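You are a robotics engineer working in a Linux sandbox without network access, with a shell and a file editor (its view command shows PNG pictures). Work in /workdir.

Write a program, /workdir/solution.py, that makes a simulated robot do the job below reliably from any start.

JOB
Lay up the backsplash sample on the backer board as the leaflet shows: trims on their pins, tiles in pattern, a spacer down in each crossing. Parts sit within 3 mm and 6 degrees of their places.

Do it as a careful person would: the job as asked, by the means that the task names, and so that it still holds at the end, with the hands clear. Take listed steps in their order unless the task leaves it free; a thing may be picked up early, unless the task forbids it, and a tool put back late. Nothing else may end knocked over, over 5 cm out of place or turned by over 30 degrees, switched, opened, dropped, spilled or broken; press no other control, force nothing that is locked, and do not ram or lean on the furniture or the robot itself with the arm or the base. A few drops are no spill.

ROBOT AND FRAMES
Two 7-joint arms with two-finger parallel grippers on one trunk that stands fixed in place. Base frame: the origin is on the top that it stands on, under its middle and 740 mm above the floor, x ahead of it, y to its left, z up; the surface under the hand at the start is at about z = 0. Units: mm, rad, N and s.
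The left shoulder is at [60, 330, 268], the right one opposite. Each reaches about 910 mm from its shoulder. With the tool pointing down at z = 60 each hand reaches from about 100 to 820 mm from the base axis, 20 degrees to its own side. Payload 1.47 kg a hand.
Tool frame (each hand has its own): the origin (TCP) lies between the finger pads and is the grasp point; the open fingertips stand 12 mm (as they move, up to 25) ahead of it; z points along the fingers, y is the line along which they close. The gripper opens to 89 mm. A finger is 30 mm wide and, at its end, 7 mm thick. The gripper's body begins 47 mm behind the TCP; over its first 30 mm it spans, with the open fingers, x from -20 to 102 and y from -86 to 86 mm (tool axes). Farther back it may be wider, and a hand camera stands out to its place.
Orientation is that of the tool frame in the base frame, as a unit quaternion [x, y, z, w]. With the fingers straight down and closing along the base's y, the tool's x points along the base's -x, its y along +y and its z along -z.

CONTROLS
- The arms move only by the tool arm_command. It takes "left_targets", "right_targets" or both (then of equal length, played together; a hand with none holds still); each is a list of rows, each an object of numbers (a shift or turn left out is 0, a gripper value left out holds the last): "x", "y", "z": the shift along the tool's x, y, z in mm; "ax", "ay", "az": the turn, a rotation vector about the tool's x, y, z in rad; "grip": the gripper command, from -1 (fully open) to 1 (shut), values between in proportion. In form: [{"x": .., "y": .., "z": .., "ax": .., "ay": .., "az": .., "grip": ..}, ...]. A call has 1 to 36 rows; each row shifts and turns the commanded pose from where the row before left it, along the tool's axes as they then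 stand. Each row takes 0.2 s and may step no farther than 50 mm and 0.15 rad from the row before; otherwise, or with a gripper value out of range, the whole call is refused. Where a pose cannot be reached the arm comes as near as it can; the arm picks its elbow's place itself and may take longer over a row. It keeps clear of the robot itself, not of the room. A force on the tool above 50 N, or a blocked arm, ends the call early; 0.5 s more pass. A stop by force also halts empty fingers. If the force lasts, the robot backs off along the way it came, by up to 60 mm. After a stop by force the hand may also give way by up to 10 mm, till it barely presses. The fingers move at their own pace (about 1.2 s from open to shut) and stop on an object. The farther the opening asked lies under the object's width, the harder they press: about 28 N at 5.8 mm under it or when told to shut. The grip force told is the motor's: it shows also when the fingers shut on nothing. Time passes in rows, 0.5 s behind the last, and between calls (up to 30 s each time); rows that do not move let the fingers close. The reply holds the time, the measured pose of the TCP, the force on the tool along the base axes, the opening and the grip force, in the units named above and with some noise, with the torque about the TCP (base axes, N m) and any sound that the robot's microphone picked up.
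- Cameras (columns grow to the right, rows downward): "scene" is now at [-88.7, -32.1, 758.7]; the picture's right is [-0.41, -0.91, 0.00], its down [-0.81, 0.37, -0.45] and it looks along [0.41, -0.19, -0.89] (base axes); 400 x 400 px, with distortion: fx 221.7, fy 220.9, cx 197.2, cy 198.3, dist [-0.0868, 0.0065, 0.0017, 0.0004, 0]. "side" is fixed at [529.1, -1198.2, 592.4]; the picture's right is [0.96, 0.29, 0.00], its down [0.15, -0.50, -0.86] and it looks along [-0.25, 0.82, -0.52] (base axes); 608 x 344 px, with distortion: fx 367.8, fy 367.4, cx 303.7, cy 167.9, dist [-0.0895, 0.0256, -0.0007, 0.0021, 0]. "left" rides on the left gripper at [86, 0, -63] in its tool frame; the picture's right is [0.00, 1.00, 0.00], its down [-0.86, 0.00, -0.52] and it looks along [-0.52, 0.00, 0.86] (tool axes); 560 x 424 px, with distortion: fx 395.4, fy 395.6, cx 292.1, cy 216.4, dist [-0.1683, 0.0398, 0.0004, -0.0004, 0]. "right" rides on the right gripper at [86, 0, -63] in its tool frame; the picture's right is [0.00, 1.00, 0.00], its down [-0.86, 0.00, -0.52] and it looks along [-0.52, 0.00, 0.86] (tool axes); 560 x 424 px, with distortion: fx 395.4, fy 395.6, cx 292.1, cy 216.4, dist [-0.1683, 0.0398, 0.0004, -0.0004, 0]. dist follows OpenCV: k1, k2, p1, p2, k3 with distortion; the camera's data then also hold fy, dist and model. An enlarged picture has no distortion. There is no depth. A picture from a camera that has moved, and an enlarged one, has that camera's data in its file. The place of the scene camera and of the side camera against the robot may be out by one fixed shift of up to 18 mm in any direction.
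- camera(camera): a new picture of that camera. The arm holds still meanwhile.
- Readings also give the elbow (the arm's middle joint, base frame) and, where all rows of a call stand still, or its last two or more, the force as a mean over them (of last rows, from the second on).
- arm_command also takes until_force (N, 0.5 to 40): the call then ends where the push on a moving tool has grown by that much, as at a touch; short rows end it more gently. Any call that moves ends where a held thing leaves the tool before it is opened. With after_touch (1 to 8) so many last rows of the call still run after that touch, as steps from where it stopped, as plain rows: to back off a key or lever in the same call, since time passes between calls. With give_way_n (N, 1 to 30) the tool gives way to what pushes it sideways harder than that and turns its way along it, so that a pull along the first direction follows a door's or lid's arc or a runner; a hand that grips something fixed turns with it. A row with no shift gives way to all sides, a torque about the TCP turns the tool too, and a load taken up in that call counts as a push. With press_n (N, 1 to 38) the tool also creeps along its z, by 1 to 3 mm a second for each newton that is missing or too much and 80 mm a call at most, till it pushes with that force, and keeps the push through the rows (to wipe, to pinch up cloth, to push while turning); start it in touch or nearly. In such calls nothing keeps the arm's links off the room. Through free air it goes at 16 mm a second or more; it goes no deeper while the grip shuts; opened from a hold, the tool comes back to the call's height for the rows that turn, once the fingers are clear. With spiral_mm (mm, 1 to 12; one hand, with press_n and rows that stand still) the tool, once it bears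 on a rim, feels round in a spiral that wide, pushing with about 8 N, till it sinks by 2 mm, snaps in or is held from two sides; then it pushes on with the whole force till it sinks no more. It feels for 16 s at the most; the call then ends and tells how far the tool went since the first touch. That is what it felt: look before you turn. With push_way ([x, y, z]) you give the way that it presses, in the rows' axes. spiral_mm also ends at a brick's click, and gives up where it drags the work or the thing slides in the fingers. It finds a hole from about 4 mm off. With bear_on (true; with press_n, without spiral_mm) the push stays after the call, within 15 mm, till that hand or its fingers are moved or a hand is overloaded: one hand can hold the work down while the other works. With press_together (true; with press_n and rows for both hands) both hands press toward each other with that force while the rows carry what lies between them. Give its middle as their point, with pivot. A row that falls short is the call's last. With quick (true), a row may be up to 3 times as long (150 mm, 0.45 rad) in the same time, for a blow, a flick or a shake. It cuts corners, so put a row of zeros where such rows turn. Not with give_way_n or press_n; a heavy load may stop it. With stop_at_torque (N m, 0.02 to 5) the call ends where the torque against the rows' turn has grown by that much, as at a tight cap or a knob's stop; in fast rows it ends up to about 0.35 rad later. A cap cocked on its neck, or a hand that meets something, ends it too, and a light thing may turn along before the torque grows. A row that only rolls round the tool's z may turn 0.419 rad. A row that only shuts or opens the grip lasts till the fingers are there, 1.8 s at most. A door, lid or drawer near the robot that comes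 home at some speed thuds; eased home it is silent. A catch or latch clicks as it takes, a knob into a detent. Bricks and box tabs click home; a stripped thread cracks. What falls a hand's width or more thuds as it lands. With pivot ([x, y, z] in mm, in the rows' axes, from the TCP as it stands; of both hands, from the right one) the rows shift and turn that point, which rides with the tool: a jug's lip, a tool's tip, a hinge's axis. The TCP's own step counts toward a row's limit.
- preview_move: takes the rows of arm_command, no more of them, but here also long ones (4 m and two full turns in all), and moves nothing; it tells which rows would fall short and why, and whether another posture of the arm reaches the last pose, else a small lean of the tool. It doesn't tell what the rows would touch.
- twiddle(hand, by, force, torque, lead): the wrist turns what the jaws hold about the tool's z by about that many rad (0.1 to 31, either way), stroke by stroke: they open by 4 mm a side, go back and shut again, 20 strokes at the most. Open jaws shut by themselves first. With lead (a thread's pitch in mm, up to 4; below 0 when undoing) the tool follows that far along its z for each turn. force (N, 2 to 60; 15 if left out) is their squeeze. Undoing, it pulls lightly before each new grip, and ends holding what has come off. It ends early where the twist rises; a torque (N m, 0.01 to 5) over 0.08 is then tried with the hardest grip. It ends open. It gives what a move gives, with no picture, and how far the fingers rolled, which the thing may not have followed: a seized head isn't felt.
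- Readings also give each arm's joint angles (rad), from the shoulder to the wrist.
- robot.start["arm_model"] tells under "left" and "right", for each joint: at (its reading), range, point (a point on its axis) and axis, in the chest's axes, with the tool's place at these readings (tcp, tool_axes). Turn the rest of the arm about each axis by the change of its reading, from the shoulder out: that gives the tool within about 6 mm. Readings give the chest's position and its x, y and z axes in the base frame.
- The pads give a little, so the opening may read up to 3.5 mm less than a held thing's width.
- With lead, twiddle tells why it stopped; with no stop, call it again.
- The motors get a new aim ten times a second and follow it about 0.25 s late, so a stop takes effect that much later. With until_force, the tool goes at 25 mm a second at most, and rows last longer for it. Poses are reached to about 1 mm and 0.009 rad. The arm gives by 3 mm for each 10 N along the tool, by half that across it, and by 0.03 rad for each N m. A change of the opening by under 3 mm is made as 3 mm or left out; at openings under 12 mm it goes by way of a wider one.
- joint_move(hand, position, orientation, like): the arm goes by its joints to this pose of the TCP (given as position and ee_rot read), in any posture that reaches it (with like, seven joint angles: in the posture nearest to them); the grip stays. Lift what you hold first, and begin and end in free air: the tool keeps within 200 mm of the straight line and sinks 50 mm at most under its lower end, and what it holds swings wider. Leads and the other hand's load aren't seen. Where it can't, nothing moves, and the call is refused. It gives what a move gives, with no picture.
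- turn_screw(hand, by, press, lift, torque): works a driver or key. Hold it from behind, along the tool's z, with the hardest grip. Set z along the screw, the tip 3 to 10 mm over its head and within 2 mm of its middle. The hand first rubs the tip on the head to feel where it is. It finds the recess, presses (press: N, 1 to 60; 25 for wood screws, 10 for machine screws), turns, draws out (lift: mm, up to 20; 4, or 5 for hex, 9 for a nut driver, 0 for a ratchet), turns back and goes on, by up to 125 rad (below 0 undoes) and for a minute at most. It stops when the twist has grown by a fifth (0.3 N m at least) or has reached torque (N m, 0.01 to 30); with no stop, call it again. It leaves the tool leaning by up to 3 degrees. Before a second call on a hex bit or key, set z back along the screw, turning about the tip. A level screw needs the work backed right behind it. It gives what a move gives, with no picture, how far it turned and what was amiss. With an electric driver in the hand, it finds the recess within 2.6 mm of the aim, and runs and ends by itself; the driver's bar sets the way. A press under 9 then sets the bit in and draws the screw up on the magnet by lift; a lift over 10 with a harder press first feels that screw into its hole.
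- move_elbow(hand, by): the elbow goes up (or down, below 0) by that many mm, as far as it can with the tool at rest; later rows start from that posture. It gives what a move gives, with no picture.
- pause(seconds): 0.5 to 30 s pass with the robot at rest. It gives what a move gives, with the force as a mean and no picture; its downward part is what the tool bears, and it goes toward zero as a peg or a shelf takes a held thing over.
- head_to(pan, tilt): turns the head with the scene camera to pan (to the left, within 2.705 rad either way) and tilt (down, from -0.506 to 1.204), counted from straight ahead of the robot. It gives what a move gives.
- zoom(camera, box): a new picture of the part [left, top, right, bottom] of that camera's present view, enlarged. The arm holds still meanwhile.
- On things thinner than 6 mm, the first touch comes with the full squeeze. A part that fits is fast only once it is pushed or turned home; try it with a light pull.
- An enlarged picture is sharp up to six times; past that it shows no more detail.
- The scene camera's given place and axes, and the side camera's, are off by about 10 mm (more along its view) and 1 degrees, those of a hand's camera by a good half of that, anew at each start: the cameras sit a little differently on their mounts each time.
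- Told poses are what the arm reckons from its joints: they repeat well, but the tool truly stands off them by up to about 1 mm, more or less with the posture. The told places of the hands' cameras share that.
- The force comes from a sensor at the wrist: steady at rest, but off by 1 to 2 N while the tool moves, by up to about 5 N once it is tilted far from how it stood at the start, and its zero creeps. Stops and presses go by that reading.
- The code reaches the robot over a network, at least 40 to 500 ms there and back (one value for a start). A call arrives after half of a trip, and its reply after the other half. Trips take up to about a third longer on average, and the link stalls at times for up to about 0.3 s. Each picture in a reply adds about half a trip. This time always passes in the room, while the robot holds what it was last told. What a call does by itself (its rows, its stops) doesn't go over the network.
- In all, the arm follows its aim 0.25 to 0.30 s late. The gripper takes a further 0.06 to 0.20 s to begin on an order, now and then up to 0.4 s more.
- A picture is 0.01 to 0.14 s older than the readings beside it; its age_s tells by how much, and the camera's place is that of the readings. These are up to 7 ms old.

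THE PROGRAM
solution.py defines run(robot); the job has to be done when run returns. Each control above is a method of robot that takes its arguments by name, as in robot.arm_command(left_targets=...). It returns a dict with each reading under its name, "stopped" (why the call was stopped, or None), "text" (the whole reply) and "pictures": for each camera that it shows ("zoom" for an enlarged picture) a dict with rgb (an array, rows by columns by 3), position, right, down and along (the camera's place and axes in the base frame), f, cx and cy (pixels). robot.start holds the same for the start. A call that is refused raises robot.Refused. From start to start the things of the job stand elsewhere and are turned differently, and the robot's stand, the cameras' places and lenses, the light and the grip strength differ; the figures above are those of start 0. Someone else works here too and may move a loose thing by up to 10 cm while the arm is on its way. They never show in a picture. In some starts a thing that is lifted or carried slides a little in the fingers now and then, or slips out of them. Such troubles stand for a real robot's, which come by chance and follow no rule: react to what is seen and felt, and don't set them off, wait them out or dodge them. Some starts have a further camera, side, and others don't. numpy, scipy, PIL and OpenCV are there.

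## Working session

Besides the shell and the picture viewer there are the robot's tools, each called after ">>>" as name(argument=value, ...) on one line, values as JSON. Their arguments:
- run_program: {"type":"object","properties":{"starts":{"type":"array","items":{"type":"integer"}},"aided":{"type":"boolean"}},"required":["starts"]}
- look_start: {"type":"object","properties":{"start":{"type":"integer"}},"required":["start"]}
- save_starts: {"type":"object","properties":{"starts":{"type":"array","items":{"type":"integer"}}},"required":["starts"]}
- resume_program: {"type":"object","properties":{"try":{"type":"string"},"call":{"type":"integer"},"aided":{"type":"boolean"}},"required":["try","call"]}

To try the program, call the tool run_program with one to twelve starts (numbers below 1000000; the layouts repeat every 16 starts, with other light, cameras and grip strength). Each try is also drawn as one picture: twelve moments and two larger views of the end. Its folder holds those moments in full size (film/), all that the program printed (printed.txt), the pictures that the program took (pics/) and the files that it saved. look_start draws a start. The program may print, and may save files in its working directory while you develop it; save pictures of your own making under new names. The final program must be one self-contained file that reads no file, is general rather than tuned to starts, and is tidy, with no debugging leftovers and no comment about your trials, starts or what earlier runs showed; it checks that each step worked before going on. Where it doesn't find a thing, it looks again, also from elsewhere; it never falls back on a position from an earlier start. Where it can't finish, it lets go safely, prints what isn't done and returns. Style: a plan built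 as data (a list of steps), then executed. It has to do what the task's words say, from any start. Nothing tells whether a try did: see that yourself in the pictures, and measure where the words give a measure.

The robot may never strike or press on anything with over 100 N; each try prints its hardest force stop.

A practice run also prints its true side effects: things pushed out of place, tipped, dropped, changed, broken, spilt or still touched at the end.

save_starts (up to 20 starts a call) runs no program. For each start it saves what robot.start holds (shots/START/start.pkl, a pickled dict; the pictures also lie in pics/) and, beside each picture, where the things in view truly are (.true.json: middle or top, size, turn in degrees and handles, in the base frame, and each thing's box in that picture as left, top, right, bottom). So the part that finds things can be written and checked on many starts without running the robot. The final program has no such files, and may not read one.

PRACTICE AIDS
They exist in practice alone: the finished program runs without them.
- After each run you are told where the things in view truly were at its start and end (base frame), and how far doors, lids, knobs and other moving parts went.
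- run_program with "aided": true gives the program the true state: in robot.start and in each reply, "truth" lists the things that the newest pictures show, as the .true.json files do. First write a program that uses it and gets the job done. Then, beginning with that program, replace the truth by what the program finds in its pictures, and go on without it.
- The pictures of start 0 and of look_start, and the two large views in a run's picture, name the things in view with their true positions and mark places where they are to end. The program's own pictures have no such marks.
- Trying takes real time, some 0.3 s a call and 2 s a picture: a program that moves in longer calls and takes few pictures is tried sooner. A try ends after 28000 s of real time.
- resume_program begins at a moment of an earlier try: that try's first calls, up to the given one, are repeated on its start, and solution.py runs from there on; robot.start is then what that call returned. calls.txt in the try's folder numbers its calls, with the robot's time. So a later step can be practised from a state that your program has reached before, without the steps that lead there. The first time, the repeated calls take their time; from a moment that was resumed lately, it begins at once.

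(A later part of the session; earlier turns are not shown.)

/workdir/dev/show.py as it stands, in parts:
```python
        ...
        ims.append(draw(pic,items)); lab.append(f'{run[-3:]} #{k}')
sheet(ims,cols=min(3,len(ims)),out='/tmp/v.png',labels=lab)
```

>>> run_program(starts=[309,315,325,331,320,321,322,323,324,326])

```text
start 309: the program ran to its end; ended at 1361 s after 869 calls; force stops 0; side effects: none; picture: runs/037_start309/film.png
truly, at the start (base frame, mm): backer board middle [422.0, -7.0, 11.0], turned -179.0 degrees; edge trim middle [38.0, -215.0, 6.0], turned -64.0 degrees; edge trim middle [-4.0, 173.0, 6.0], turned -34.0 degrees; wall tile middle [413.0, 208.0, 5.0], turned 32.0 degrees; wall tile middle [732.0, -273.0, 5.0], turned -169.0 degrees; wall tile middle [900.0, -227.0, 5.0], turned -79.0 degrees; wall tile middle [680.0, -159.0, 5.0], turned -177.0 degrees; wall tile middle [683.0, 36.0, 5.0], turned -86.0 degrees; wall tile middle [817.0, -91.0, 5.0], turned -135.0 degrees; liner tile middle [115.0, -2.0, 5.0], turned -174.0 degrees; liner tile middle [94.0, -81.0, 5.0], turned 164.0 degrees; liner tile middle [166.0, 134.0, 5.0], turned 180.0 degrees; wall tile middle [744.0, 234.0, 5.0], turned 151.0 degrees; wall tile middle [687.0, -71.0, 5.0], turned -165.0 degrees; wall tile middle [789.0, 85.0, 5.0], turned -10.0 degrees; cross spacer middle [589.0, -170.0, 14.0], turned -179.0 degrees
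truly, at the end (base frame, mm): backer board middle [422.0, -7.0, 11.0], turned -179.0 degrees; edge trim middle [591.0, -8.0, 19.0], turned 1.0 degrees; edge trim middle [253.0, -13.0, 19.0], turned 1.0 degrees; wall tile middle [529.0, 65.0, 17.0], turned 1.0 degrees; wall tile middle [313.0, 6.0, 17.0], turned -179.0 degrees; wall tile middle [316.0, -86.0, 17.0], turned -179.0 degrees; wall tile middle [421.0, 63.0, 17.0], turned -179.0 degrees; wall tile middle [313.0, 61.0, 17.0], turned 1.0 degrees; wall tile middle [423.0, -84.0, 17.0], turned -179.0 degrees; liner tile middle [314.0, -40.0, 17.0], turned -179.0 degrees; liner tile middle [531.0, -36.0, 17.0], turned 1.0 degrees; liner tile middle [423.0, -38.0, 17.0], turned -178.0 degrees; wall tile middle [422.0, 8.0, 17.0], turned -179.0 degrees; wall tile middle [530.0, 10.0, 17.0], turned -179.0 degrees; wall tile middle [532.0, -82.0, 17.0], turned -179.0 degrees; cross spacer middle [477.0, -56.0, 27.0], turned -179.0 degrees
The sample is laid up.
1360.4 199 cpu 80 setbacks 3

start 315: the program ran to its end; ended at 1101 s after 655 calls; force stops 0; side effects: none; picture: runs/037_start315/film.png
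truly, at the start (base frame, mm): backer board middle [301.0, -298.0, 11.0], turned -88.0 degrees; edge trim middle [298.0, -692.0, 6.0], turned -91.0 degrees; edge trim middle [287.0, -760.0, 6.0], turned 111.0 degrees; wall tile middle [145.0, -611.0, 5.0], turned 169.0 degrees; wall tile middle [447.0, 163.0, 5.0], turned -91.0 degrees; wall tile middle [296.0, 133.0, 5.0], turned -100.0 degrees; wall tile middle [455.0, -4.0, 5.0], turned -80.0 degrees; wall tile middle [611.0, 40.0, 5.0], turned 86.0 degrees; wall tile middle [377.0, 104.0, 5.0], turned -87.0 degrees; liner tile middle [342.0, -585.0, 5.0], turned -115.0 degrees; liner tile middle [502.0, -643.0, 5.0], turned -87.0 degrees; liner tile middle [125.0, -479.0, 5.0], turned -102.0 degrees; wall tile middle [88.0, 110.0, 5.0], turned -128.0 degrees; wall tile middle [376.0, -19.0, 5.0], turned -89.0 degrees; wall tile middle [101.0, -140.0, 5.0], turned -77.0 degrees; cross spacer middle [537.0, -9.0, 14.0], turned -97.0 degrees
truly, at the end (base frame, mm): backer board middle [301.0, -298.0, 11.0], turned -87.0 degrees; edge trim middle [297.0, -128.0, 19.0], turned -87.0 degrees; edge trim middle [312.0, -467.0, 19.0], turned 92.0 degrees; wall tile middle [383.0, -403.0, 17.0], turned 92.0 degrees; wall tile middle [378.0, -294.0, 17.0], turned -87.0 degrees; wall tile middle [286.0, -299.0, 17.0], turned -88.0 degrees; wall tile middle [281.0, -190.0, 17.0], turned -87.0 degrees; wall tile middle [373.0, -186.0, 17.0], turned 92.0 degrees; wall tile middle [291.0, -406.0, 17.0], turned -87.0 degrees; liner tile middle [327.0, -188.0, 17.0], turned -87.0 degrees; liner tile middle [336.0, -405.0, 17.0], turned -88.0 degrees; liner tile middle [332.0, -296.0, 17.0], turned -87.0 degrees; wall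 tile middle [236.0, -409.0, 17.0], turned -88.0 degrees; wall tile middle [232.0, -301.0, 17.0], turned -88.0 degrees; wall tile middle [227.0, -193.0, 17.0], turned -87.0 degrees; cross spacer middle [354.0, -350.0, 27.0], turned -86.0 degrees
The sample is laid up.
1100.8 149 cpu 62 setbacks 0

start 325: the program ran to its end; ended at 1038 s after 779 calls; force stops 0; side effects: none; picture: runs/037_start325/film.png
truly, at the start (base frame, mm): backer board middle [422.0, -7.0, 11.0], turned -179.0 degrees; edge trim middle [38.0, -215.0, 6.0], turned -64.0 degrees; edge trim middle [-4.0, 173.0, 6.0], turned -34.0 degrees; wall tile middle [413.0, 208.0, 5.0], turned 32.0 degrees; wall tile middle [732.0, -273.0, 5.0], turned -169.0 degrees; wall tile middle [900.0, -227.0, 5.0], turned -79.0 degrees; wall tile middle [680.0, -159.0, 5.0], turned -177.0 degrees; wall tile middle [683.0, 36.0, 5.0], turned -86.0 degrees; wall tile middle [817.0, -91.0, 5.0], turned -135.0 degrees; liner tile middle [115.0, -2.0, 5.0], turned -174.0 degrees; liner tile middle [94.0, -81.0, 5.0], turned 164.0 degrees; liner tile middle [166.0, 134.0, 5.0], turned 180.0 degrees; wall tile middle [744.0, 234.0, 5.0], turned 151.0 degrees; wall tile middle [687.0, -71.0, 5.0], turned -165.0 degrees; wall tile middle [789.0, 85.0, 5.0], turned -10.0 degrees; cross spacer middle [589.0, -170.0, 14.0], turned -179.0 degrees
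truly, at the end (base frame, mm): backer board middle [422.0, -7.0, 11.0], turned -179.0 degrees; edge trim middle [591.0, -8.0, 19.0], turned 1.0 degrees; edge trim middle [252.0, -13.0, 19.0], turned 1.0 degrees; wall tile middle [529.0, 64.0, 17.0], turned 1.0 degrees; wall tile middle [313.0, 6.0, 17.0], turned -179.0 degrees; wall tile middle [315.0, -86.0, 17.0], turned -179.0 degrees; wall tile middle [420.0, 62.0, 17.0], turned -179.0 degrees; wall tile middle [312.0, 60.0, 17.0], turned 1.0 degrees; wall tile middle [424.0, -84.0, 17.0], turned -179.0 degrees; liner tile middle [315.0, -40.0, 17.0], turned -178.0 degrees; liner tile middle [531.0, -36.0, 17.0], turned 1.0 degrees; liner tile middle [423.0, -38.0, 17.0], turned -179.0 degrees; wall tile middle [422.0, 8.0, 17.0], turned -179.0 degrees; wall tile middle [530.0, 11.0, 17.0], turned -179.0 degrees; wall tile middle [532.0, -82.0, 17.0], turned -179.0 degrees; cross spacer middle [477.0, -17.0, 27.0], turned -180.0 degrees
The sample is laid up.
1038.2 169 cpu 73 setbacks 2

start 331: the program ran to its end; ended at 889 s after 653 calls; force stops 0; side effects: none; picture: runs/037_start331/film.png
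truly, at the start (base frame, mm): backer board middle [301.0, -298.0, 11.0], turned -88.0 degrees; edge trim middle [298.0, -692.0, 6.0], turned -91.0 degrees; edge trim middle [287.0, -760.0, 6.0], turned 111.0 degrees; wall tile middle [145.0, -611.0, 5.0], turned 169.0 degrees; wall tile middle [447.0, 163.0, 5.0], turned -91.0 degrees; wall tile middle [296.0, 133.0, 5.0], turned -100.0 degrees; wall tile middle [455.0, -4.0, 5.0], turned -80.0 degrees; wall tile middle [611.0, 40.0, 5.0], turned 86.0 degrees; wall tile middle [377.0, 104.0, 5.0], turned -87.0 degrees; liner tile middle [342.0, -585.0, 5.0], turned -115.0 degrees; liner tile middle [502.0, -643.0, 5.0], turned -87.0 degrees; liner tile middle [125.0, -479.0, 5.0], turned -102.0 degrees; wall tile middle [88.0, 110.0, 5.0], turned -128.0 degrees; wall tile middle [376.0, -19.0, 5.0], turned -89.0 degrees; wall tile middle [101.0, -140.0, 5.0], turned -77.0 degrees; cross spacer middle [537.0, -9.0, 14.0], turned -97.0 degrees
truly, at the end (base frame, mm): backer board middle [301.0, -298.0, 11.0], turned -88.0 degrees; edge trim middle [297.0, -128.0, 19.0], turned -87.0 degrees; edge trim middle [311.0, -467.0, 19.0], turned 92.0 degrees; wall tile middle [383.0, -403.0, 17.0], turned 92.0 degrees; wall tile middle [378.0, -295.0, 17.0], turned -87.0 degrees; wall tile middle [286.0, -298.0, 17.0], turned -87.0 degrees; wall tile middle [280.0, -190.0, 17.0], turned -88.0 degrees; wall tile middle [374.0, -186.0, 17.0], turned 93.0 degrees; wall tile middle [291.0, -406.0, 17.0], turned -87.0 degrees; liner tile middle [327.0, -188.0, 17.0], turned -88.0 degrees; liner tile middle [337.0, -405.0, 17.0], turned -87.0 degrees; liner tile middle [332.0, -296.0, 17.0], turned -87.0 degrees; wall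 tile middle [236.0, -408.0, 17.0], turned -88.0 degrees; wall tile middle [231.0, -300.0, 17.0], turned -87.0 degrees; wall tile middle [227.0, -192.0, 17.0], turned -88.0 degrees; cross spacer middle [353.0, -350.0, 27.0], turned -87.0 degrees
The sample is laid up.
888.8 149 cpu 45 setbacks 0

start 320: the program ran to its end; ended at 1077 s after 663 calls; force stops 0; side effects: none; picture: runs/037_start320/film.png
truly, at the start (base frame, mm): backer board middle [301.0, -274.0, 11.0], turned -91.0 degrees; edge trim middle [466.0, -729.0, 6.0], turned 75.0 degrees; edge trim middle [390.0, -641.0, 6.0], turned -98.0 degrees; wall tile middle [197.0, -677.0, 5.0], turned 45.0 degrees; wall tile middle [565.0, 188.0, 5.0], turned 39.0 degrees; wall tile middle [299.0, 120.0, 5.0], turned -84.0 degrees; wall tile middle [505.0, 5.0, 5.0], turned -139.0 degrees; wall tile middle [297.0, -14.0, 5.0], turned -99.0 degrees; wall tile middle [383.0, 140.0, 5.0], turned -82.0 degrees; liner tile middle [409.0, -542.0, 5.0], turned -86.0 degrees; liner tile middle [59.0, -472.0, 5.0], turned 44.0 degrees; liner tile middle [299.0, -547.0, 5.0], turned 150.0 degrees; wall tile middle [152.0, 182.0, 5.0], turned 108.0 degrees; wall tile middle [386.0, -1.0, 5.0], turned -106.0 degrees; wall tile middle [116.0, -33.0, 5.0], turned 180.0 degrees; cross spacer middle [115.0, -120.0, 14.0], turned 1.0 degrees
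truly, at the end (base frame, mm): backer board middle [301.0, -274.0, 11.0], turned -91.0 degrees; edge trim middle [300.0, -444.0, 19.0], turned 89.0 degrees; edge trim middle [308.0, -105.0, 19.0], turned -91.0 degrees; wall tile middle [229.0, -381.0, 17.0], turned 89.0 degrees; wall tile middle [379.0, -276.0, 17.0], turned 89.0 degrees; wall tile middle [286.0, -274.0, 17.0], turned -91.0 degrees; wall tile middle [284.0, -383.0, 17.0], turned -91.0 degrees; wall tile middle [234.0, -164.0, 17.0], turned -92.0 degrees; wall tile middle [288.0, -166.0, 17.0], turned -91.0 degrees; liner tile middle [334.0, -167.0, 17.0], turned -91.0 degrees; liner tile middle [332.0, -275.0, 17.0], turned 89.0 degrees; liner tile middle [331.0, -384.0, 17.0], turned -92.0 degrees; wall tile middle [376.0, -384.0, 17.0], turned -92.0 degrees; wall tile middle [231.0, -273.0, 17.0], turned -91.0 degrees; wall tile middle [381.0, -167.0, 17.0], turned 89.0 degrees; cross spacer middle [258.0, -328.0, 27.0], turned 88.0 degrees
The sample is laid up.
1076.7 153 cpu 43 setbacks 0

start 321: the program ran to its end; ended at 1204 s after 740 calls; force stops 0; side effects: none; picture: runs/037_start321/film.png
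truly, at the start (base frame, mm): backer board middle [312.0, -190.0, 11.0], turned -90.0 degrees; edge trim middle [309.0, -580.0, 6.0], turned -84.0 degrees; edge trim middle [320.0, -622.0, 6.0], turned -90.0 degrees; wall tile middle [70.0, -163.0, 5.0], turned -163.0 degrees; wall tile middle [506.0, 255.0, 5.0], turned 63.0 degrees; wall tile middle [165.0, 197.0, 5.0], turned 170.0 degrees; wall tile middle [539.0, 67.0, 5.0], turned 173.0 degrees; wall tile middle [179.0, 289.0, 5.0], turned -168.0 degrees; wall tile middle [327.0, 265.0, 5.0], turned -60.0 degrees; liner tile middle [424.0, -492.0, 5.0], turned 106.0 degrees; liner tile middle [358.0, -672.0, 5.0], turned -10.0 degrees; liner tile middle [235.0, -478.0, 5.0], turned 109.0 degrees; wall tile middle [152.0, 95.0, 5.0], turned 171.0 degrees; wall tile middle [290.0, 68.0, 5.0], turned -109.0 degrees; wall tile middle [144.0, -56.0, 5.0], turned -92.0 degrees; cross spacer middle [472.0, -61.0, 14.0], turned -164.0 degrees
truly, at the end (base frame, mm): backer board middle [312.0, -190.0, 11.0], turned -90.0 degrees; edge trim middle [315.0, -20.0, 19.0], turned -90.0 degrees; edge trim middle [315.0, -360.0, 19.0], turned -90.0 degrees; wall tile middle [242.0, -299.0, 17.0], turned -90.0 degrees; wall tile middle [389.0, -191.0, 17.0], turned 90.0 degrees; wall tile middle [389.0, -82.0, 17.0], turned 90.0 degrees; wall tile middle [296.0, -299.0, 17.0], turned 90.0 degrees; wall tile middle [389.0, -299.0, 17.0], turned 90.0 degrees; wall tile middle [297.0, -82.0, 17.0], turned -90.0 degrees; liner tile middle [342.0, -82.0, 17.0], turned 90.0 degrees; liner tile middle [343.0, -299.0, 17.0], turned -90.0 degrees; liner tile middle [342.0, -190.0, 17.0], turned 90.0 degrees; wall tile middle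 [296.0, -190.0, 17.0], turned 90.0 degrees; wall tile middle [243.0, -191.0, 17.0], turned -90.0 degrees; wall tile middle [243.0, -82.0, 17.0], turned -90.0 degrees; cross spacer middle [269.0, -245.0, 27.0], turned -180.0 degrees
The sample is laid up.
1204.3 169 cpu 209 setbacks 3

start 322: the program ran to its end; ended at 1014 s after 733 calls; force stops 0; side effects: none; picture: runs/037_start322/film.png
truly, at the start (base frame, mm): backer board middle [307.0, -209.0, 11.0], turned -91.0 degrees; edge trim middle [340.0, -569.0, 6.0], turned -89.0 degrees; edge trim middle [269.0, -608.0, 6.0], turned 90.0 degrees; wall tile middle [245.0, -479.0, 5.0], turned -120.0 degrees; wall tile middle [448.0, 200.0, 5.0], turned -88.0 degrees; wall tile middle [298.0, 203.0, 5.0], turned -100.0 degrees; wall tile middle [563.0, 295.0, 5.0], turned 73.0 degrees; wall tile middle [279.0, 91.0, 5.0], turned 7.0 degrees; wall tile middle [375.0, 217.0, 5.0], turned -88.0 degrees; liner tile middle [462.0, -505.0, 5.0], turned 18.0 degrees; liner tile middle [355.0, -472.0, 5.0], turned -96.0 degrees; liner tile middle [107.0, -457.0, 5.0], turned -94.0 degrees; wall tile middle [191.0, 261.0, 5.0], turned -68.0 degrees; wall tile middle [412.0, 68.0, 5.0], turned -64.0 degrees; wall tile middle [140.0, -22.0, 5.0], turned 89.0 degrees; cross spacer middle [472.0, -41.0, 14.0], turned -98.0 degrees
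truly, at the end (base frame, mm): backer board middle [307.0, -209.0, 11.0], turned -91.0 degrees; edge trim middle [313.0, -39.0, 19.0], turned -91.0 degrees; edge trim middle [307.0, -378.0, 19.0], turned 89.0 degrees; wall tile middle [236.0, -316.0, 17.0], turned -91.0 degrees; wall tile middle [290.0, -317.0, 17.0], turned -90.0 degrees; wall tile middle [291.0, -209.0, 17.0], turned -90.0 degrees; wall tile middle [384.0, -211.0, 17.0], turned 89.0 degrees; wall tile middle [386.0, -101.0, 17.0], turned 90.0 degrees; wall tile middle [292.0, -100.0, 17.0], turned -91.0 degrees; liner tile middle [336.0, -319.0, 17.0], turned 89.0 degrees; liner tile middle [339.0, -101.0, 17.0], turned -90.0 degrees; liner tile middle [337.0, -209.0, 17.0], turned -91.0 degrees; wall tile middle [383.0, -319.0, 17.0], turned -90.0 degrees; wall tile middle [237.0, -208.0, 17.0], turned -90.0 degrees; wall tile middle [239.0, -100.0, 17.0], turned 89.0 degrees; cross spacer middle [264.0, -155.0, 27.0], turned -91.0 degrees
The sample is laid up.
1013.9 163 cpu 47 setbacks 1

start 323: the program ran to its end; ended at 1026 s after 690 calls; force stops 0; side effects: none; picture: runs/037_start323/film.png
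truly, at the start (base frame, mm): backer board middle [312.0, -190.0, 11.0], turned -90.0 degrees; edge trim middle [357.0, -568.0, 6.0], turned 91.0 degrees; edge trim middle [316.0, -632.0, 6.0], turned 105.0 degrees; wall tile middle [162.0, -476.0, 5.0], turned 72.0 degrees; wall tile middle [508.0, 257.0, 5.0], turned 50.0 degrees; wall tile middle [351.0, 247.0, 5.0], turned -105.0 degrees; wall tile middle [211.0, 267.0, 5.0], turned -155.0 degrees; wall tile middle [291.0, 84.0, 5.0], turned -83.0 degrees; wall tile middle [600.0, 100.0, 5.0], turned 28.0 degrees; liner tile middle [388.0, -481.0, 5.0], turned -65.0 degrees; liner tile middle [515.0, -506.0, 5.0], turned 5.0 degrees; liner tile middle [280.0, -448.0, 5.0], turned -73.0 degrees; wall tile middle [117.0, 151.0, 5.0], turned -15.0 degrees; wall tile middle [390.0, 115.0, 5.0], turned -66.0 degrees; wall tile middle [130.0, 0.0, 5.0], turned 97.0 degrees; cross spacer middle [466.0, -81.0, 14.0], turned 149.0 degrees
truly, at the end (base frame, mm): backer board middle [312.0, -190.0, 11.0], turned -90.0 degrees; edge trim middle [315.0, -21.0, 19.0], turned 90.0 degrees; edge trim middle [315.0, -359.0, 19.0], turned 90.0 degrees; wall tile middle [389.0, -298.0, 17.0], turned 90.0 degrees; wall tile middle [297.0, -299.0, 17.0], turned 90.0 degrees; wall tile middle [297.0, -191.0, 17.0], turned -90.0 degrees; wall tile middle [389.0, -190.0, 17.0], turned -90.0 degrees; wall tile middle [242.0, -82.0, 17.0], turned -90.0 degrees; wall tile middle [297.0, -81.0, 17.0], turned -90.0 degrees; liner tile middle [342.0, -82.0, 17.0], turned -90.0 degrees; liner tile middle [342.0, -190.0, 17.0], turned 90.0 degrees; liner tile middle [342.0, -299.0, 17.0], turned -90.0 degrees; wall tile middle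 [389.0, -82.0, 17.0], turned -90.0 degrees; wall tile middle [243.0, -191.0, 17.0], turned -90.0 degrees; wall tile middle [242.0, -299.0, 17.0], turned -90.0 degrees; cross spacer middle [270.0, -245.0, 27.0], turned 179.0 degrees
The sample is laid up.
1025.5 151 cpu 44 setbacks 0

start 324: the program ran to its end; ended at 856 s after 672 calls; force stops 0; side effects: none; picture: runs/037_start324/film.png
truly, at the start (base frame, mm): backer board middle [312.0, -290.0, 11.0], turned -90.0 degrees; edge trim middle [223.0, -714.0, 6.0], turned -93.0 degrees; edge trim middle [261.0, -773.0, 6.0], turned 100.0 degrees; wall tile middle [154.0, -538.0, 5.0], turned -19.0 degrees; wall tile middle [112.0, -5.0, 5.0], turned -66.0 degrees; wall tile middle [300.0, 180.0, 5.0], turned 83.0 degrees; wall tile middle [452.0, -27.0, 5.0], turned -99.0 degrees; wall tile middle [241.0, -19.0, 5.0], turned -110.0 degrees; wall tile middle [460.0, 181.0, 5.0], turned -143.0 degrees; liner tile middle [478.0, -621.0, 5.0], turned -68.0 degrees; liner tile middle [356.0, -581.0, 5.0], turned -89.0 degrees; liner tile middle [255.0, -585.0, 5.0], turned -101.0 degrees; wall tile middle [168.0, 135.0, 5.0], turned 55.0 degrees; wall tile middle [335.0, -2.0, 5.0], turned -91.0 degrees; wall tile middle [97.0, -158.0, 5.0], turned -39.0 degrees; cross spacer middle [537.0, 6.0, 14.0], turned 108.0 degrees
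truly, at the end (base frame, mm): backer board middle [312.0, -290.0, 11.0], turned -90.0 degrees; edge trim middle [315.0, -120.0, 19.0], turned -90.0 degrees; edge trim middle [315.0, -459.0, 19.0], turned 90.0 degrees; wall tile middle [242.0, -398.0, 17.0], turned -90.0 degrees; wall tile middle [297.0, -398.0, 17.0], turned -90.0 degrees; wall tile middle [297.0, -290.0, 17.0], turned 90.0 degrees; wall tile middle [297.0, -181.0, 17.0], turned -90.0 degrees; wall tile middle [242.0, -182.0, 17.0], turned -90.0 degrees; wall tile middle [389.0, -290.0, 17.0], turned -90.0 degrees; liner tile middle [343.0, -290.0, 17.0], turned -90.0 degrees; liner tile middle [343.0, -182.0, 17.0], turned -90.0 degrees; liner tile middle [342.0, -398.0, 17.0], turned -90.0 degrees; wall tile middle [389.0, -182.0, 17.0], turned 90.0 degrees; wall tile middle [242.0, -290.0, 17.0], turned -90.0 degrees; wall tile middle [389.0, -398.0, 17.0], turned -90.0 degrees; cross spacer middle [362.0, -236.0, 27.0], turned 90.0 degrees
The sample is laid up.
856.0 151 cpu 39 setbacks 0

start 326: the program ran to its end; ended at 922 s after 674 calls; force stops 0; side effects: none; picture: runs/037_start326/film.png
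truly, at the start (base frame, mm): backer board middle [316.0, -182.0, 11.0], turned -90.0 degrees; edge trim middle [374.0, -676.0, 6.0], turned 101.0 degrees; edge trim middle [358.0, -608.0, 6.0], turned -88.0 degrees; wall tile middle [180.0, -545.0, 5.0], turned 13.0 degrees; wall tile middle [445.0, 204.0, 5.0], turned -90.0 degrees; wall tile middle [296.0, 239.0, 5.0], turned -87.0 degrees; wall tile middle [225.0, 107.0, 5.0], turned -87.0 degrees; wall tile middle [108.0, -79.0, 5.0], turned 79.0 degrees; wall tile middle [377.0, 196.0, 5.0], turned -92.0 degrees; liner tile middle [463.0, -499.0, 5.0], turned 143.0 degrees; liner tile middle [371.0, -462.0, 5.0], turned -94.0 degrees; liner tile middle [297.0, -488.0, 5.0], turned -109.0 degrees; wall tile middle [308.0, 72.0, 5.0], turned -93.0 degrees; wall tile middle [489.0, 98.0, 5.0], turned 166.0 degrees; wall tile middle [13.0, 134.0, 5.0], turned -78.0 degrees; cross spacer middle [508.0, 231.0, 14.0], turned 172.0 degrees
truly, at the end (base frame, mm): backer board middle [316.0, -182.0, 11.0], turned -90.0 degrees; edge trim middle [318.0, -351.0, 19.0], turned 90.0 degrees; edge trim middle [320.0, -12.0, 19.0], turned -90.0 degrees; wall tile middle [393.0, -74.0, 17.0], turned 90.0 degrees; wall tile middle [300.0, -290.0, 17.0], turned -90.0 degrees; wall tile middle [301.0, -182.0, 17.0], turned -90.0 degrees; wall tile middle [246.0, -182.0, 17.0], turned -91.0 degrees; wall tile middle [246.0, -290.0, 17.0], turned 90.0 degrees; wall tile middle [301.0, -74.0, 17.0], turned -90.0 degrees; liner tile middle [346.0, -182.0, 17.0], turned 90.0 degrees; liner tile middle [347.0, -74.0, 17.0], turned -90.0 degrees; liner tile middle [346.0, -290.0, 17.0], turned -89.0 degrees; wall tile middle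 [247.0, -73.0, 17.0], turned -90.0 degrees; wall tile middle [393.0, -182.0, 17.0], turned 90.0 degrees; wall tile middle [392.0, -290.0, 17.0], turned 90.0 degrees; cross spacer middle [366.0, -128.0, 27.0], turned 179.0 degrees
The sample is laid up.
921.8 152 cpu 57 setbacks 1
```

```bash
cd /workdir; ls runs/037_start309 runs/037_start309/film dev; for r in runs/037_*; do echo "== $r"; grep -a "SETBACK\|DOUBT.*'\|drag \|PREVIEW\|ODD\|FAILED\|move_aside\|REFUSED\|REFOUND" $r/log.txt | cut -c1-170 | grep -v "move_aside -> False" | head -24; grep -a "=====" $r/log.txt | sed 's/.*misfit //; s/ .*//' | tr '\n' ' '; echo; done
```

```text
dev:
L
S
base.py
build.py
bundle0.py
cam.py
dragtest.py
drops.py
ed.py
edge.py
elbow.py
fallen.py
first.py
hand_eval.py
holds.py
hook.py
job.py
kin0.py
links.py
links2.py
lost.py
note_eval.py
only_survey.py
place_stats.py
plan_test.py
probe.py
probe2.py
prop_data.py
reg_eval.py
sheet.py
show.py
sim.py
state.py
t1.py
t3.py
t_kin.py
t_start.py
trims.py
util.py
vis_eval.py

runs/037_start309:
calls.txt
film
film.png
log.txt
pics
pics.pkl
printed.txt
solution.py

runs/037_start309/film:
00_0s.png
01_39s.png
02_90s.png
03_142s.png
04_199s.png
05_324s.png
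06_448s.png
07_689s.png
08_813s.png
09_952s.png
10_1175s.png
11_1361s.png
== runs/037_start309
[ 117.7 c50] measure ODD #17 fallen spacer (302.7,-178.7,0.0 y74.6) [cpu 0.30]
[ 137.3 c57] measure ODD #19 fallen trim (1049.6,-414.1,0.0 y-179.8) [cpu 0.35]
[ 160.5 c69] drag trim [-15.83 -42.12] (38.2,-217.1,41.5 y56.3 tilt0.0,20.1)
[ 170.8 c77] measure ODD #22 trim (52.2,-174.6,-0.5 y25.3 tilt6.4,0.0) [cpu 0.36]
[ 202.7 c95] SETBACK no trim can be brought to its place
[ 206.2 c98] measure ODD #26 fallen spacer (443.3,-171.1,0.0 y-108.7) [cpu 0.35]
[ 206.2 c98] measure ODD #26 fallen spacer (501.5,-185.4,0.0 y114.2) [cpu 0.35]
[ 310.0 c145] drag trim [-97.4   22.64] (-3.6,173.4,39.6 y10.9)
[ 320.4 c150] measure ODD #39 trim (87.9,153.3,6.1 y42.5 tilt28.5,-1.0) [cpu 1.19]
[ 527.0 c286] drag green tile [-1.57  0.64] (418.6,63.1,48.6 y2.3)
[ 692.4 c397] drag white tile [ 2.27 -0.28] (423.5,8.4,48.6 y1.6)
[ 700.8 c405] drag white tile [ 2.42 -0.45] (423.1,8.3,48.6 y1.6)
[ 804.2 c482] drag blue liner [3.14 0.17] (317.7,-41.0,48.6 y1.6)
[ 813.1 c490] drag blue liner [ 2.09 -1.16] (316.3,-41.9,48.6 y1.8)
[ 867.5 c531] drag blue liner [1.44 1.49] (424.3,-36.4,48.6 y-177.3)
[ 874.6 c537] SETBACK the blue liner does not lie where it was put
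[ 884.6 c541] measure ODD #123 fallen spacer (185.6,-67.9,0.0 y-122.6) [cpu 0.38]
[ 884.6 c541] measure ODD #123 fallen spacer (446.0,-172.0,0.0 y126.0) [cpu 0.35]
[ 884.6 c541] measure ODD #123 blue liner (423.3,-39.8,12.0 y-178.6) [cpu 0.02]
[ 895.9 c550] drag blue liner [ 1.35 -0.76] (424.2,-38.2,48.6 y2.1)
[ 910.9 c562] drag white tile [ 97.99 -19.95] (790.2,84.3,38.5 y-9.8 tilt-0.0,-20.1)
[ 963.2 c600] drag white tile [2.16 0.62] (534.6,-79.6,48.6 y-178.3)
[ 972.5 c608] drag white tile [2.46 0.41] (534.4,-79.9,48.6 y-178.3)
[1002.0 c626] drag white tile [ 97.26 -23.27] (892.3,-225.0,36.8 y-19.0 tilt0.0,-43.0)
0.34 0.38 0.99 0.61 0.36 0.19 0.16 0.62 0.67 0.42 0.63 0.84 0.50 0.49 1.46 0.30 0.53 0.42 0.22 0.25 
== runs/037_start315
[ 115.5 c53] travel FAILED right (-36.7,-154.8,315.0 y120.0) [ 2.08 -0.99  0.    2.53  0.    1.6  -0.02] [cpu 10.11]
[ 514.6 c282] drag green tile [-1.44 -0.15] (289.7,-407.7,48.6 y92.8)
[ 862.2 c510] drag green tile [-0.13  1.63] (375.7,-294.5,48.6 y92.9)
0.20 0.73 0.47 0.51 0.57 0.47 0.27 0.68 0.32 0.41 0.51 0.65 0.84 0.42 0.40 0.76 0.39 0.41 0.15 0.36 
== runs/037_start320
[  97.3 c50] measure ODD #8 fallen spacer (467.3,-163.4,0.0 y129.7) [cpu 0.28]
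[  97.3 c50] measure ODD #12 fallen spacer (120.1,-116.8,0.0 y-121.6) [cpu 0.35]
[ 610.9 c373] drag blue liner [2.81 1.5 ] (328.2,-381.9,48.6 y88.6)
[ 620.6 c381] drag blue liner [-0.  -2.7] (331.3,-384.4,48.6 y88.6)
[ 629.9 c389] drag blue liner [0.17 2.39] (328.0,-384.2,48.6 y88.6)
0.44 0.33 0.86 0.63 0.30 0.32 0.61 0.81 0.60 1.17 0.18 0.96 0.83 0.73 0.15 0.67 0.15 1.13 0.88 0.28 
== runs/037_start321
[ 147.5 c70] measure ODD #20 blue liner (358.8,-672.3,1.6 y168.8 tilt-5.1,-1.9) [cpu 0.20]
[ 147.5 c70] measure ODD #20 fallen trim (342.1,-622.5,0.0 y179.9) [cpu 0.29]
[ 179.4 c89] SETBACK the fallen trim is not where it was
[ 337.3 c199] SETBACK the green tile is not where it was
[ 651.3 c438] drag blue liner [0.62 1.47] (340.5,-189.9,48.6 y-90.2)
[ 751.6 c489] SETBACK a white tile lies otherwise than it seemed
[ 802.7 c502] drag white tile [24.69 17.04] (182.5,290.9,37.9 y-168.2 tilt0.0,-34.4)
[ 865.1 c522] move_aside -> True [cpu 36.35]
0.32 0.11 0.86 0.50 0.76 0.68 0.14 0.97 0.28 0.38 0.83 0.69 0.41 0.57 1.13 0.80 0.42 0.66 0.43 0.85 
== runs/037_start322
[  82.7 c47] measure ODD #5 fallen spacer (111.1,-233.7,0.0 y-104.7) [cpu 0.31]
[  82.7 c47] measure ODD #12 fallen spacer (474.3,-46.0,0.0 y136.5) [cpu 0.32]
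[ 212.1 c133] drag white tile [ 1.12 -0.86] (237.3,-99.1,48.6 y-89.4)
[ 295.1 c203] drag green tile [-1.48 -0.11] (236.6,-209.2,48.6 y135.2)
[ 390.2 c278] drag green tile [-1.14 -0.87] (291.2,-317.2,48.6 y90.5)
[ 415.1 c296] SETBACK the right hand did not get where it was sent
[ 423.3 c303] measure ODD #72 white tile (324.7,46.9,6.6 y74.5 tilt-0.8,-5.6) [cpu 0.24]
[ 428.3 c307] measure ODD #73 white tile (325.8,46.0,5.0 y75.0 tilt2.6,-5.3) [cpu 0.26]
[ 431.9 c311] measure ODD #74 white tile (325.8,46.1,5.4 y75.0 tilt2.5,-5.5) [cpu 0.28]
[ 463.4 c336] drag white tile [-1.39 -0.93] (291.5,-209.2,48.6 y90.1)
[ 675.1 c499] move_aside -> True [cpu 0.76]
0.51 0.52 0.66 0.96 0.62 0.51 0.74 0.55 0.74 0.94 0.73 0.97 0.85 0.61 0.53 0.83 0.51 0.64 0.70 1.10 
== runs/037_start323
[  65.7 c35] travel FAILED left (258.3,-107.9,350.0 y169.8) [ 1.14  0.01  0.    1.68  0.    1.45 -2.17] [cpu 0.03]
[ 460.2 c298] drag white tile [-2.01 -0.06] (296.2,-191.0,48.6 y-89.7)
[ 559.5 c372] drag blue liner [ 1.53 -1.  ] (343.3,-296.4,48.6 y90.1)
[ 653.7 c443] drag white tile [ 1.36 -0.43] (388.8,-80.2,48.6 y-89.8)
[ 705.4 c482] drag white tile [-1.08 -1.05] (389.5,-298.3,48.6 y90.0)
[ 713.6 c490] drag white tile [-1.51 -1.33] (389.4,-298.4,48.6 y90.0)
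[ 761.7 c516] move_aside -> True [cpu 1.00]
0.76 0.50 0.62 0.73 0.70 0.77 0.51 0.94 0.48 0.46 0.30 0.48 0.40 0.32 0.84 0.54 0.27 0.94 0.30 0.37 
== runs/037_start324
[ 395.1 c306] drag white tile [-1.41  0.38] (295.6,-291.1,48.6 y90.5)
[ 438.5 c345] drag blue liner [ 0.33 -1.37] (342.0,-181.2,48.6 y-89.4)
[ 598.8 c481] drag white tile [-1.39 -1.04] (390.2,-398.4,48.6 y90.8)
[ 605.4 c489] drag white tile [-1.62 -1.33] (390.2,-398.3,48.6 y90.8)
[ 709.4 c563] PREVIEW right hand would fall short: row 13 (row 13: the arm would meet the robot's body; short by 22.0 mm and 0.017 rad; another posture of the arm reaches
0.25 0.36 0.64 0.31 0.17 0.50 0.29 0.37 0.45 0.34 0.41 0.22 0.60 0.27 0.56 0.52 0.54 0.22 0.71 0.51 
== runs/037_start325
[  98.3 c51] drag trim [-37.01  25.6 ] (-4.6,174.1,41.5 y-34.1 tilt0.0,20.1)
[ 105.1 c56] SETBACK the trim is not where it was
[ 132.7 c68] drag trim [-14.97 -42.44] (39.8,-217.2,41.5 y56.3 tilt-0.0,20.1)
[ 205.5 c106] drag trim [-97.73  21.18] (-0.9,171.3,41.5 y-139.3 tilt-0.0,20.1)
[ 214.7 c111] measure ODD #27 trim (79.8,136.2,5.7 y63.6 tilt-5.6,0.9) [cpu 0.97]
[ 214.7 c111] SETBACK the trim is not where it was
[ 434.0 c281] drag green tile [-0.39  1.62] (530.4,10.0,48.6 y-179.2)
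[ 441.3 c289] drag green tile [0.32 2.32] (530.9,10.2,48.6 y-179.2)
[ 448.4 c297] drag green tile [0.58 2.24] (531.0,10.2,48.6 y-179.2)
[ 455.7 c305] drag green tile [1.06 2.7 ] (531.2,10.2,48.6 y-179.1)
[ 634.1 c454] drag blue liner [1.84 1.11] (316.4,-39.4,48.6 y1.0)
[ 641.1 c462] drag blue liner [ 2.14 -1.29] (316.3,-41.1,48.6 y1.1)
[ 689.5 c507] drag white tile [ 98.3  -18.37] (791.7,83.5,38.5 y-9.9 tilt-0.0,-20.1)
[ 750.8 c556] drag white tile [ 97.72 -21.23] (892.0,-224.9,36.8 y-19.0 tilt0.0,-43.0)
[ 764.6 c566] drag white tile [149.01 -17.22] (812.5,-212.3,38.5 y16.7 tilt0.0,-20.1)
[ 819.2 c608] drag green tile [139.45  55.27] (818.4,-90.8,38.5 y14.8 tilt-0.0,-20.1)
[1033.9 c777] travel FAILED right (25.2,-728.5,400.0 y-95.0) [-1.66 -0.24  0.    1.8   0.    1.58 -0.  ] [cpu 0.15]
0.35 0.25 0.28 0.20 0.72 0.65 0.46 0.33 0.28 1.01 0.11 0.70 0.58 0.24 0.38 0.49 0.28 0.14 0.66 0.26 
== runs/037_start326
[  98.0 c53] measure ODD #16 fallen trim (374.4,-673.6,0.0 y10.9) [cpu 0.19]
[ 111.9 c59] travel FAILED right (363.8,-606.6,100.0 y2.5) [-0.74  0.01  0.    2.43  0.    0.69 -0.78] [cpu 0.20]
[ 117.2 c60] travel FAILED right (353.9,-607.0,100.0 y-177.5) [-0.75 -0.01 -0.    2.46  0.    0.69  2.34] [cpu 0.02]
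[ 121.6 c61] travel FAILED right (363.8,-606.6,100.0 y2.5) [-0.74  0.01  0.    2.43  0.    0.69 -0.78] [cpu 0.02]
[ 126.1 c62] travel FAILED right (353.9,-607.0,100.0 y-177.5) [-0.75 -0.01 -0.    2.46  0.    0.69  2.34] [cpu 0.02]
[ 323.9 c213] SETBACK the left hand did not get where it was sent
[ 326.3 c216] measure ODD #50 green tile (349.0,24.6,13.3 y87.7 tilt-1.0,16.6) [cpu 0.38]
[ 333.3 c222] measure ODD #52 green tile (347.6,23.6,14.7 y87.4 tilt-1.0,17.1) [cpu 0.41]
[ 336.4 c226] measure ODD #53 green tile (347.2,23.9,15.1 y87.4 tilt-1.0,17.1) [cpu 0.42]
[ 615.0 c453] drag white tile [16.13 25.3 ] (11.0,133.8,38.5 y12.1 tilt0.0,20.1)
[ 691.3 c499] drag white tile [-0.64  1.27] (390.7,-290.9,48.6 y89.9)
0.55 0.41 0.17 0.29 0.71 0.88 0.78 0.82 0.32 0.69 0.45 0.56 0.19 0.64 0.33 0.31 0.37 0.42 0.32 0.65 
== runs/037_start331
[ 442.2 c306] drag white tile [ 1.47 -0.4 ] (286.6,-297.1,48.6 y92.4)
[ 529.6 c376] drag blue liner [1.74 0.79] (336.7,-402.9,48.6 y92.7)
0.66 0.18 0.82 0.76 0.34 0.89 0.99 0.84 0.83 0.78 0.81 0.69 0.99 0.75 0.75 0.88 0.16 1.57 0.11 0.93 
```

View /workdir/runs/037_start309/film.png

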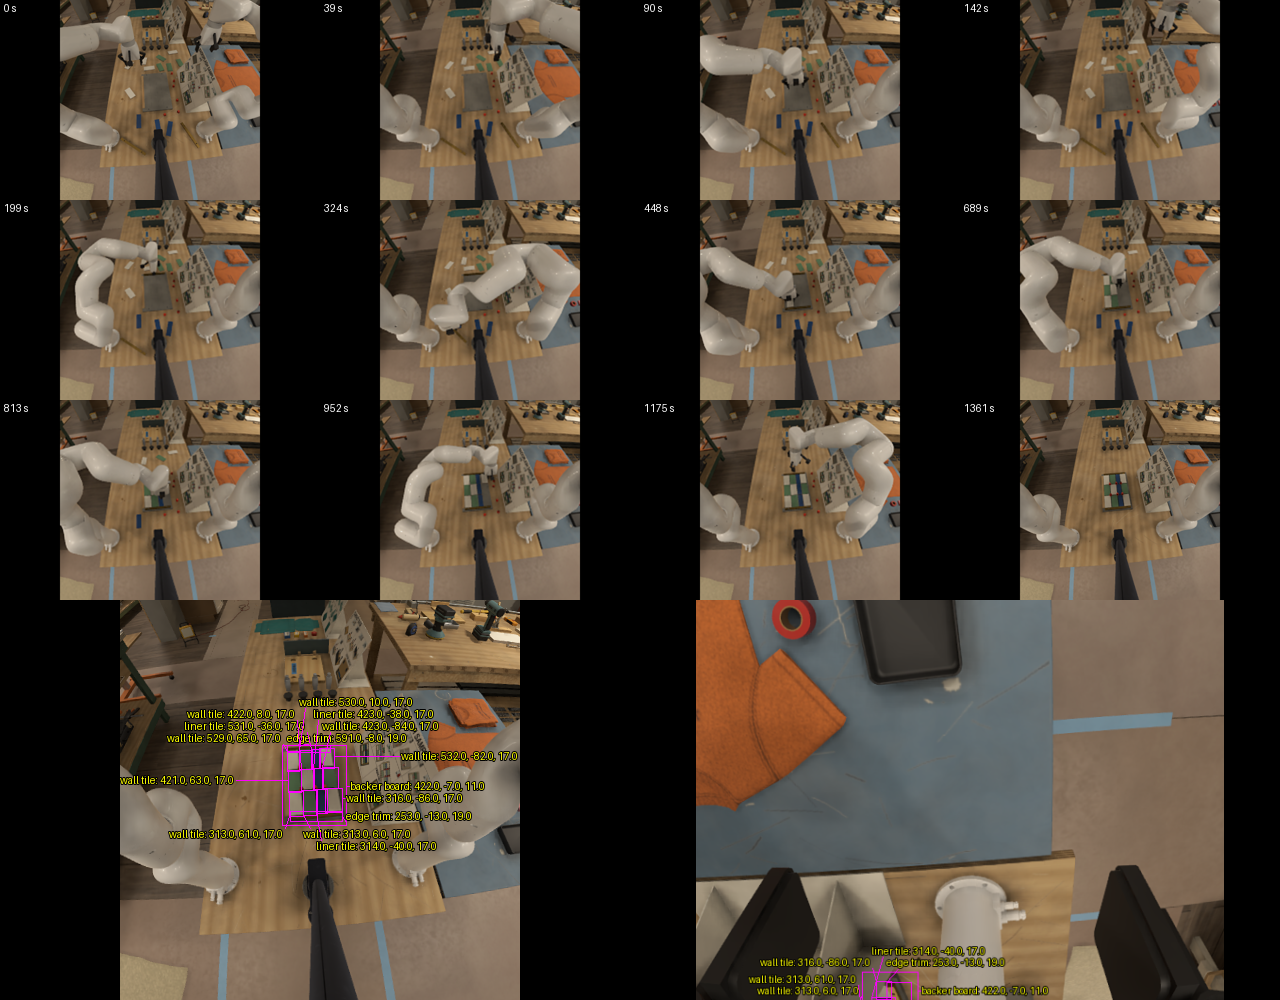

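```bash
cd /workdir && cat runs/037_start309/printed.txt | head -5; ls runs/037_start309/pics | tail -4; cat > dev/ends.py <<'EOF'
"""ends.py prefix : contact sheet of the last pictures of each run"""
import sys,glob,cv2,numpy as np
k=int(sys.argv[2]) if len(sys.argv)>2 else 1
ims=[]
for d in sorted(glob.glob(f'/workdir/runs/{sys.argv[1]}_*')):
    f=sorted(glob.glob(d+'/pics/*.png'),key=lambda p:int(p.split('/')[-1].split('_')[0]))[-k]
    im=cv2.resize(cv2.imread(f),(480,364)); cv2.putText(im,d.split('start')[1],(5,22),0,0.8,(0,255,255),2); ims.append(im)
while len(ims)%4: ims.append(ims[0]*0)
cv2.imwrite('/tmp/v.png',np.vstack([np.hstack(ims[i:i+4]) for i in range(0,len(ims),4)]))
EOF
python3 dev/ends.py 037
```

```text
The sample is laid up.
1360.4 199 cpu 80 setbacks 3
924_right.json
924_right.png
926_right.json
926_right.png
```

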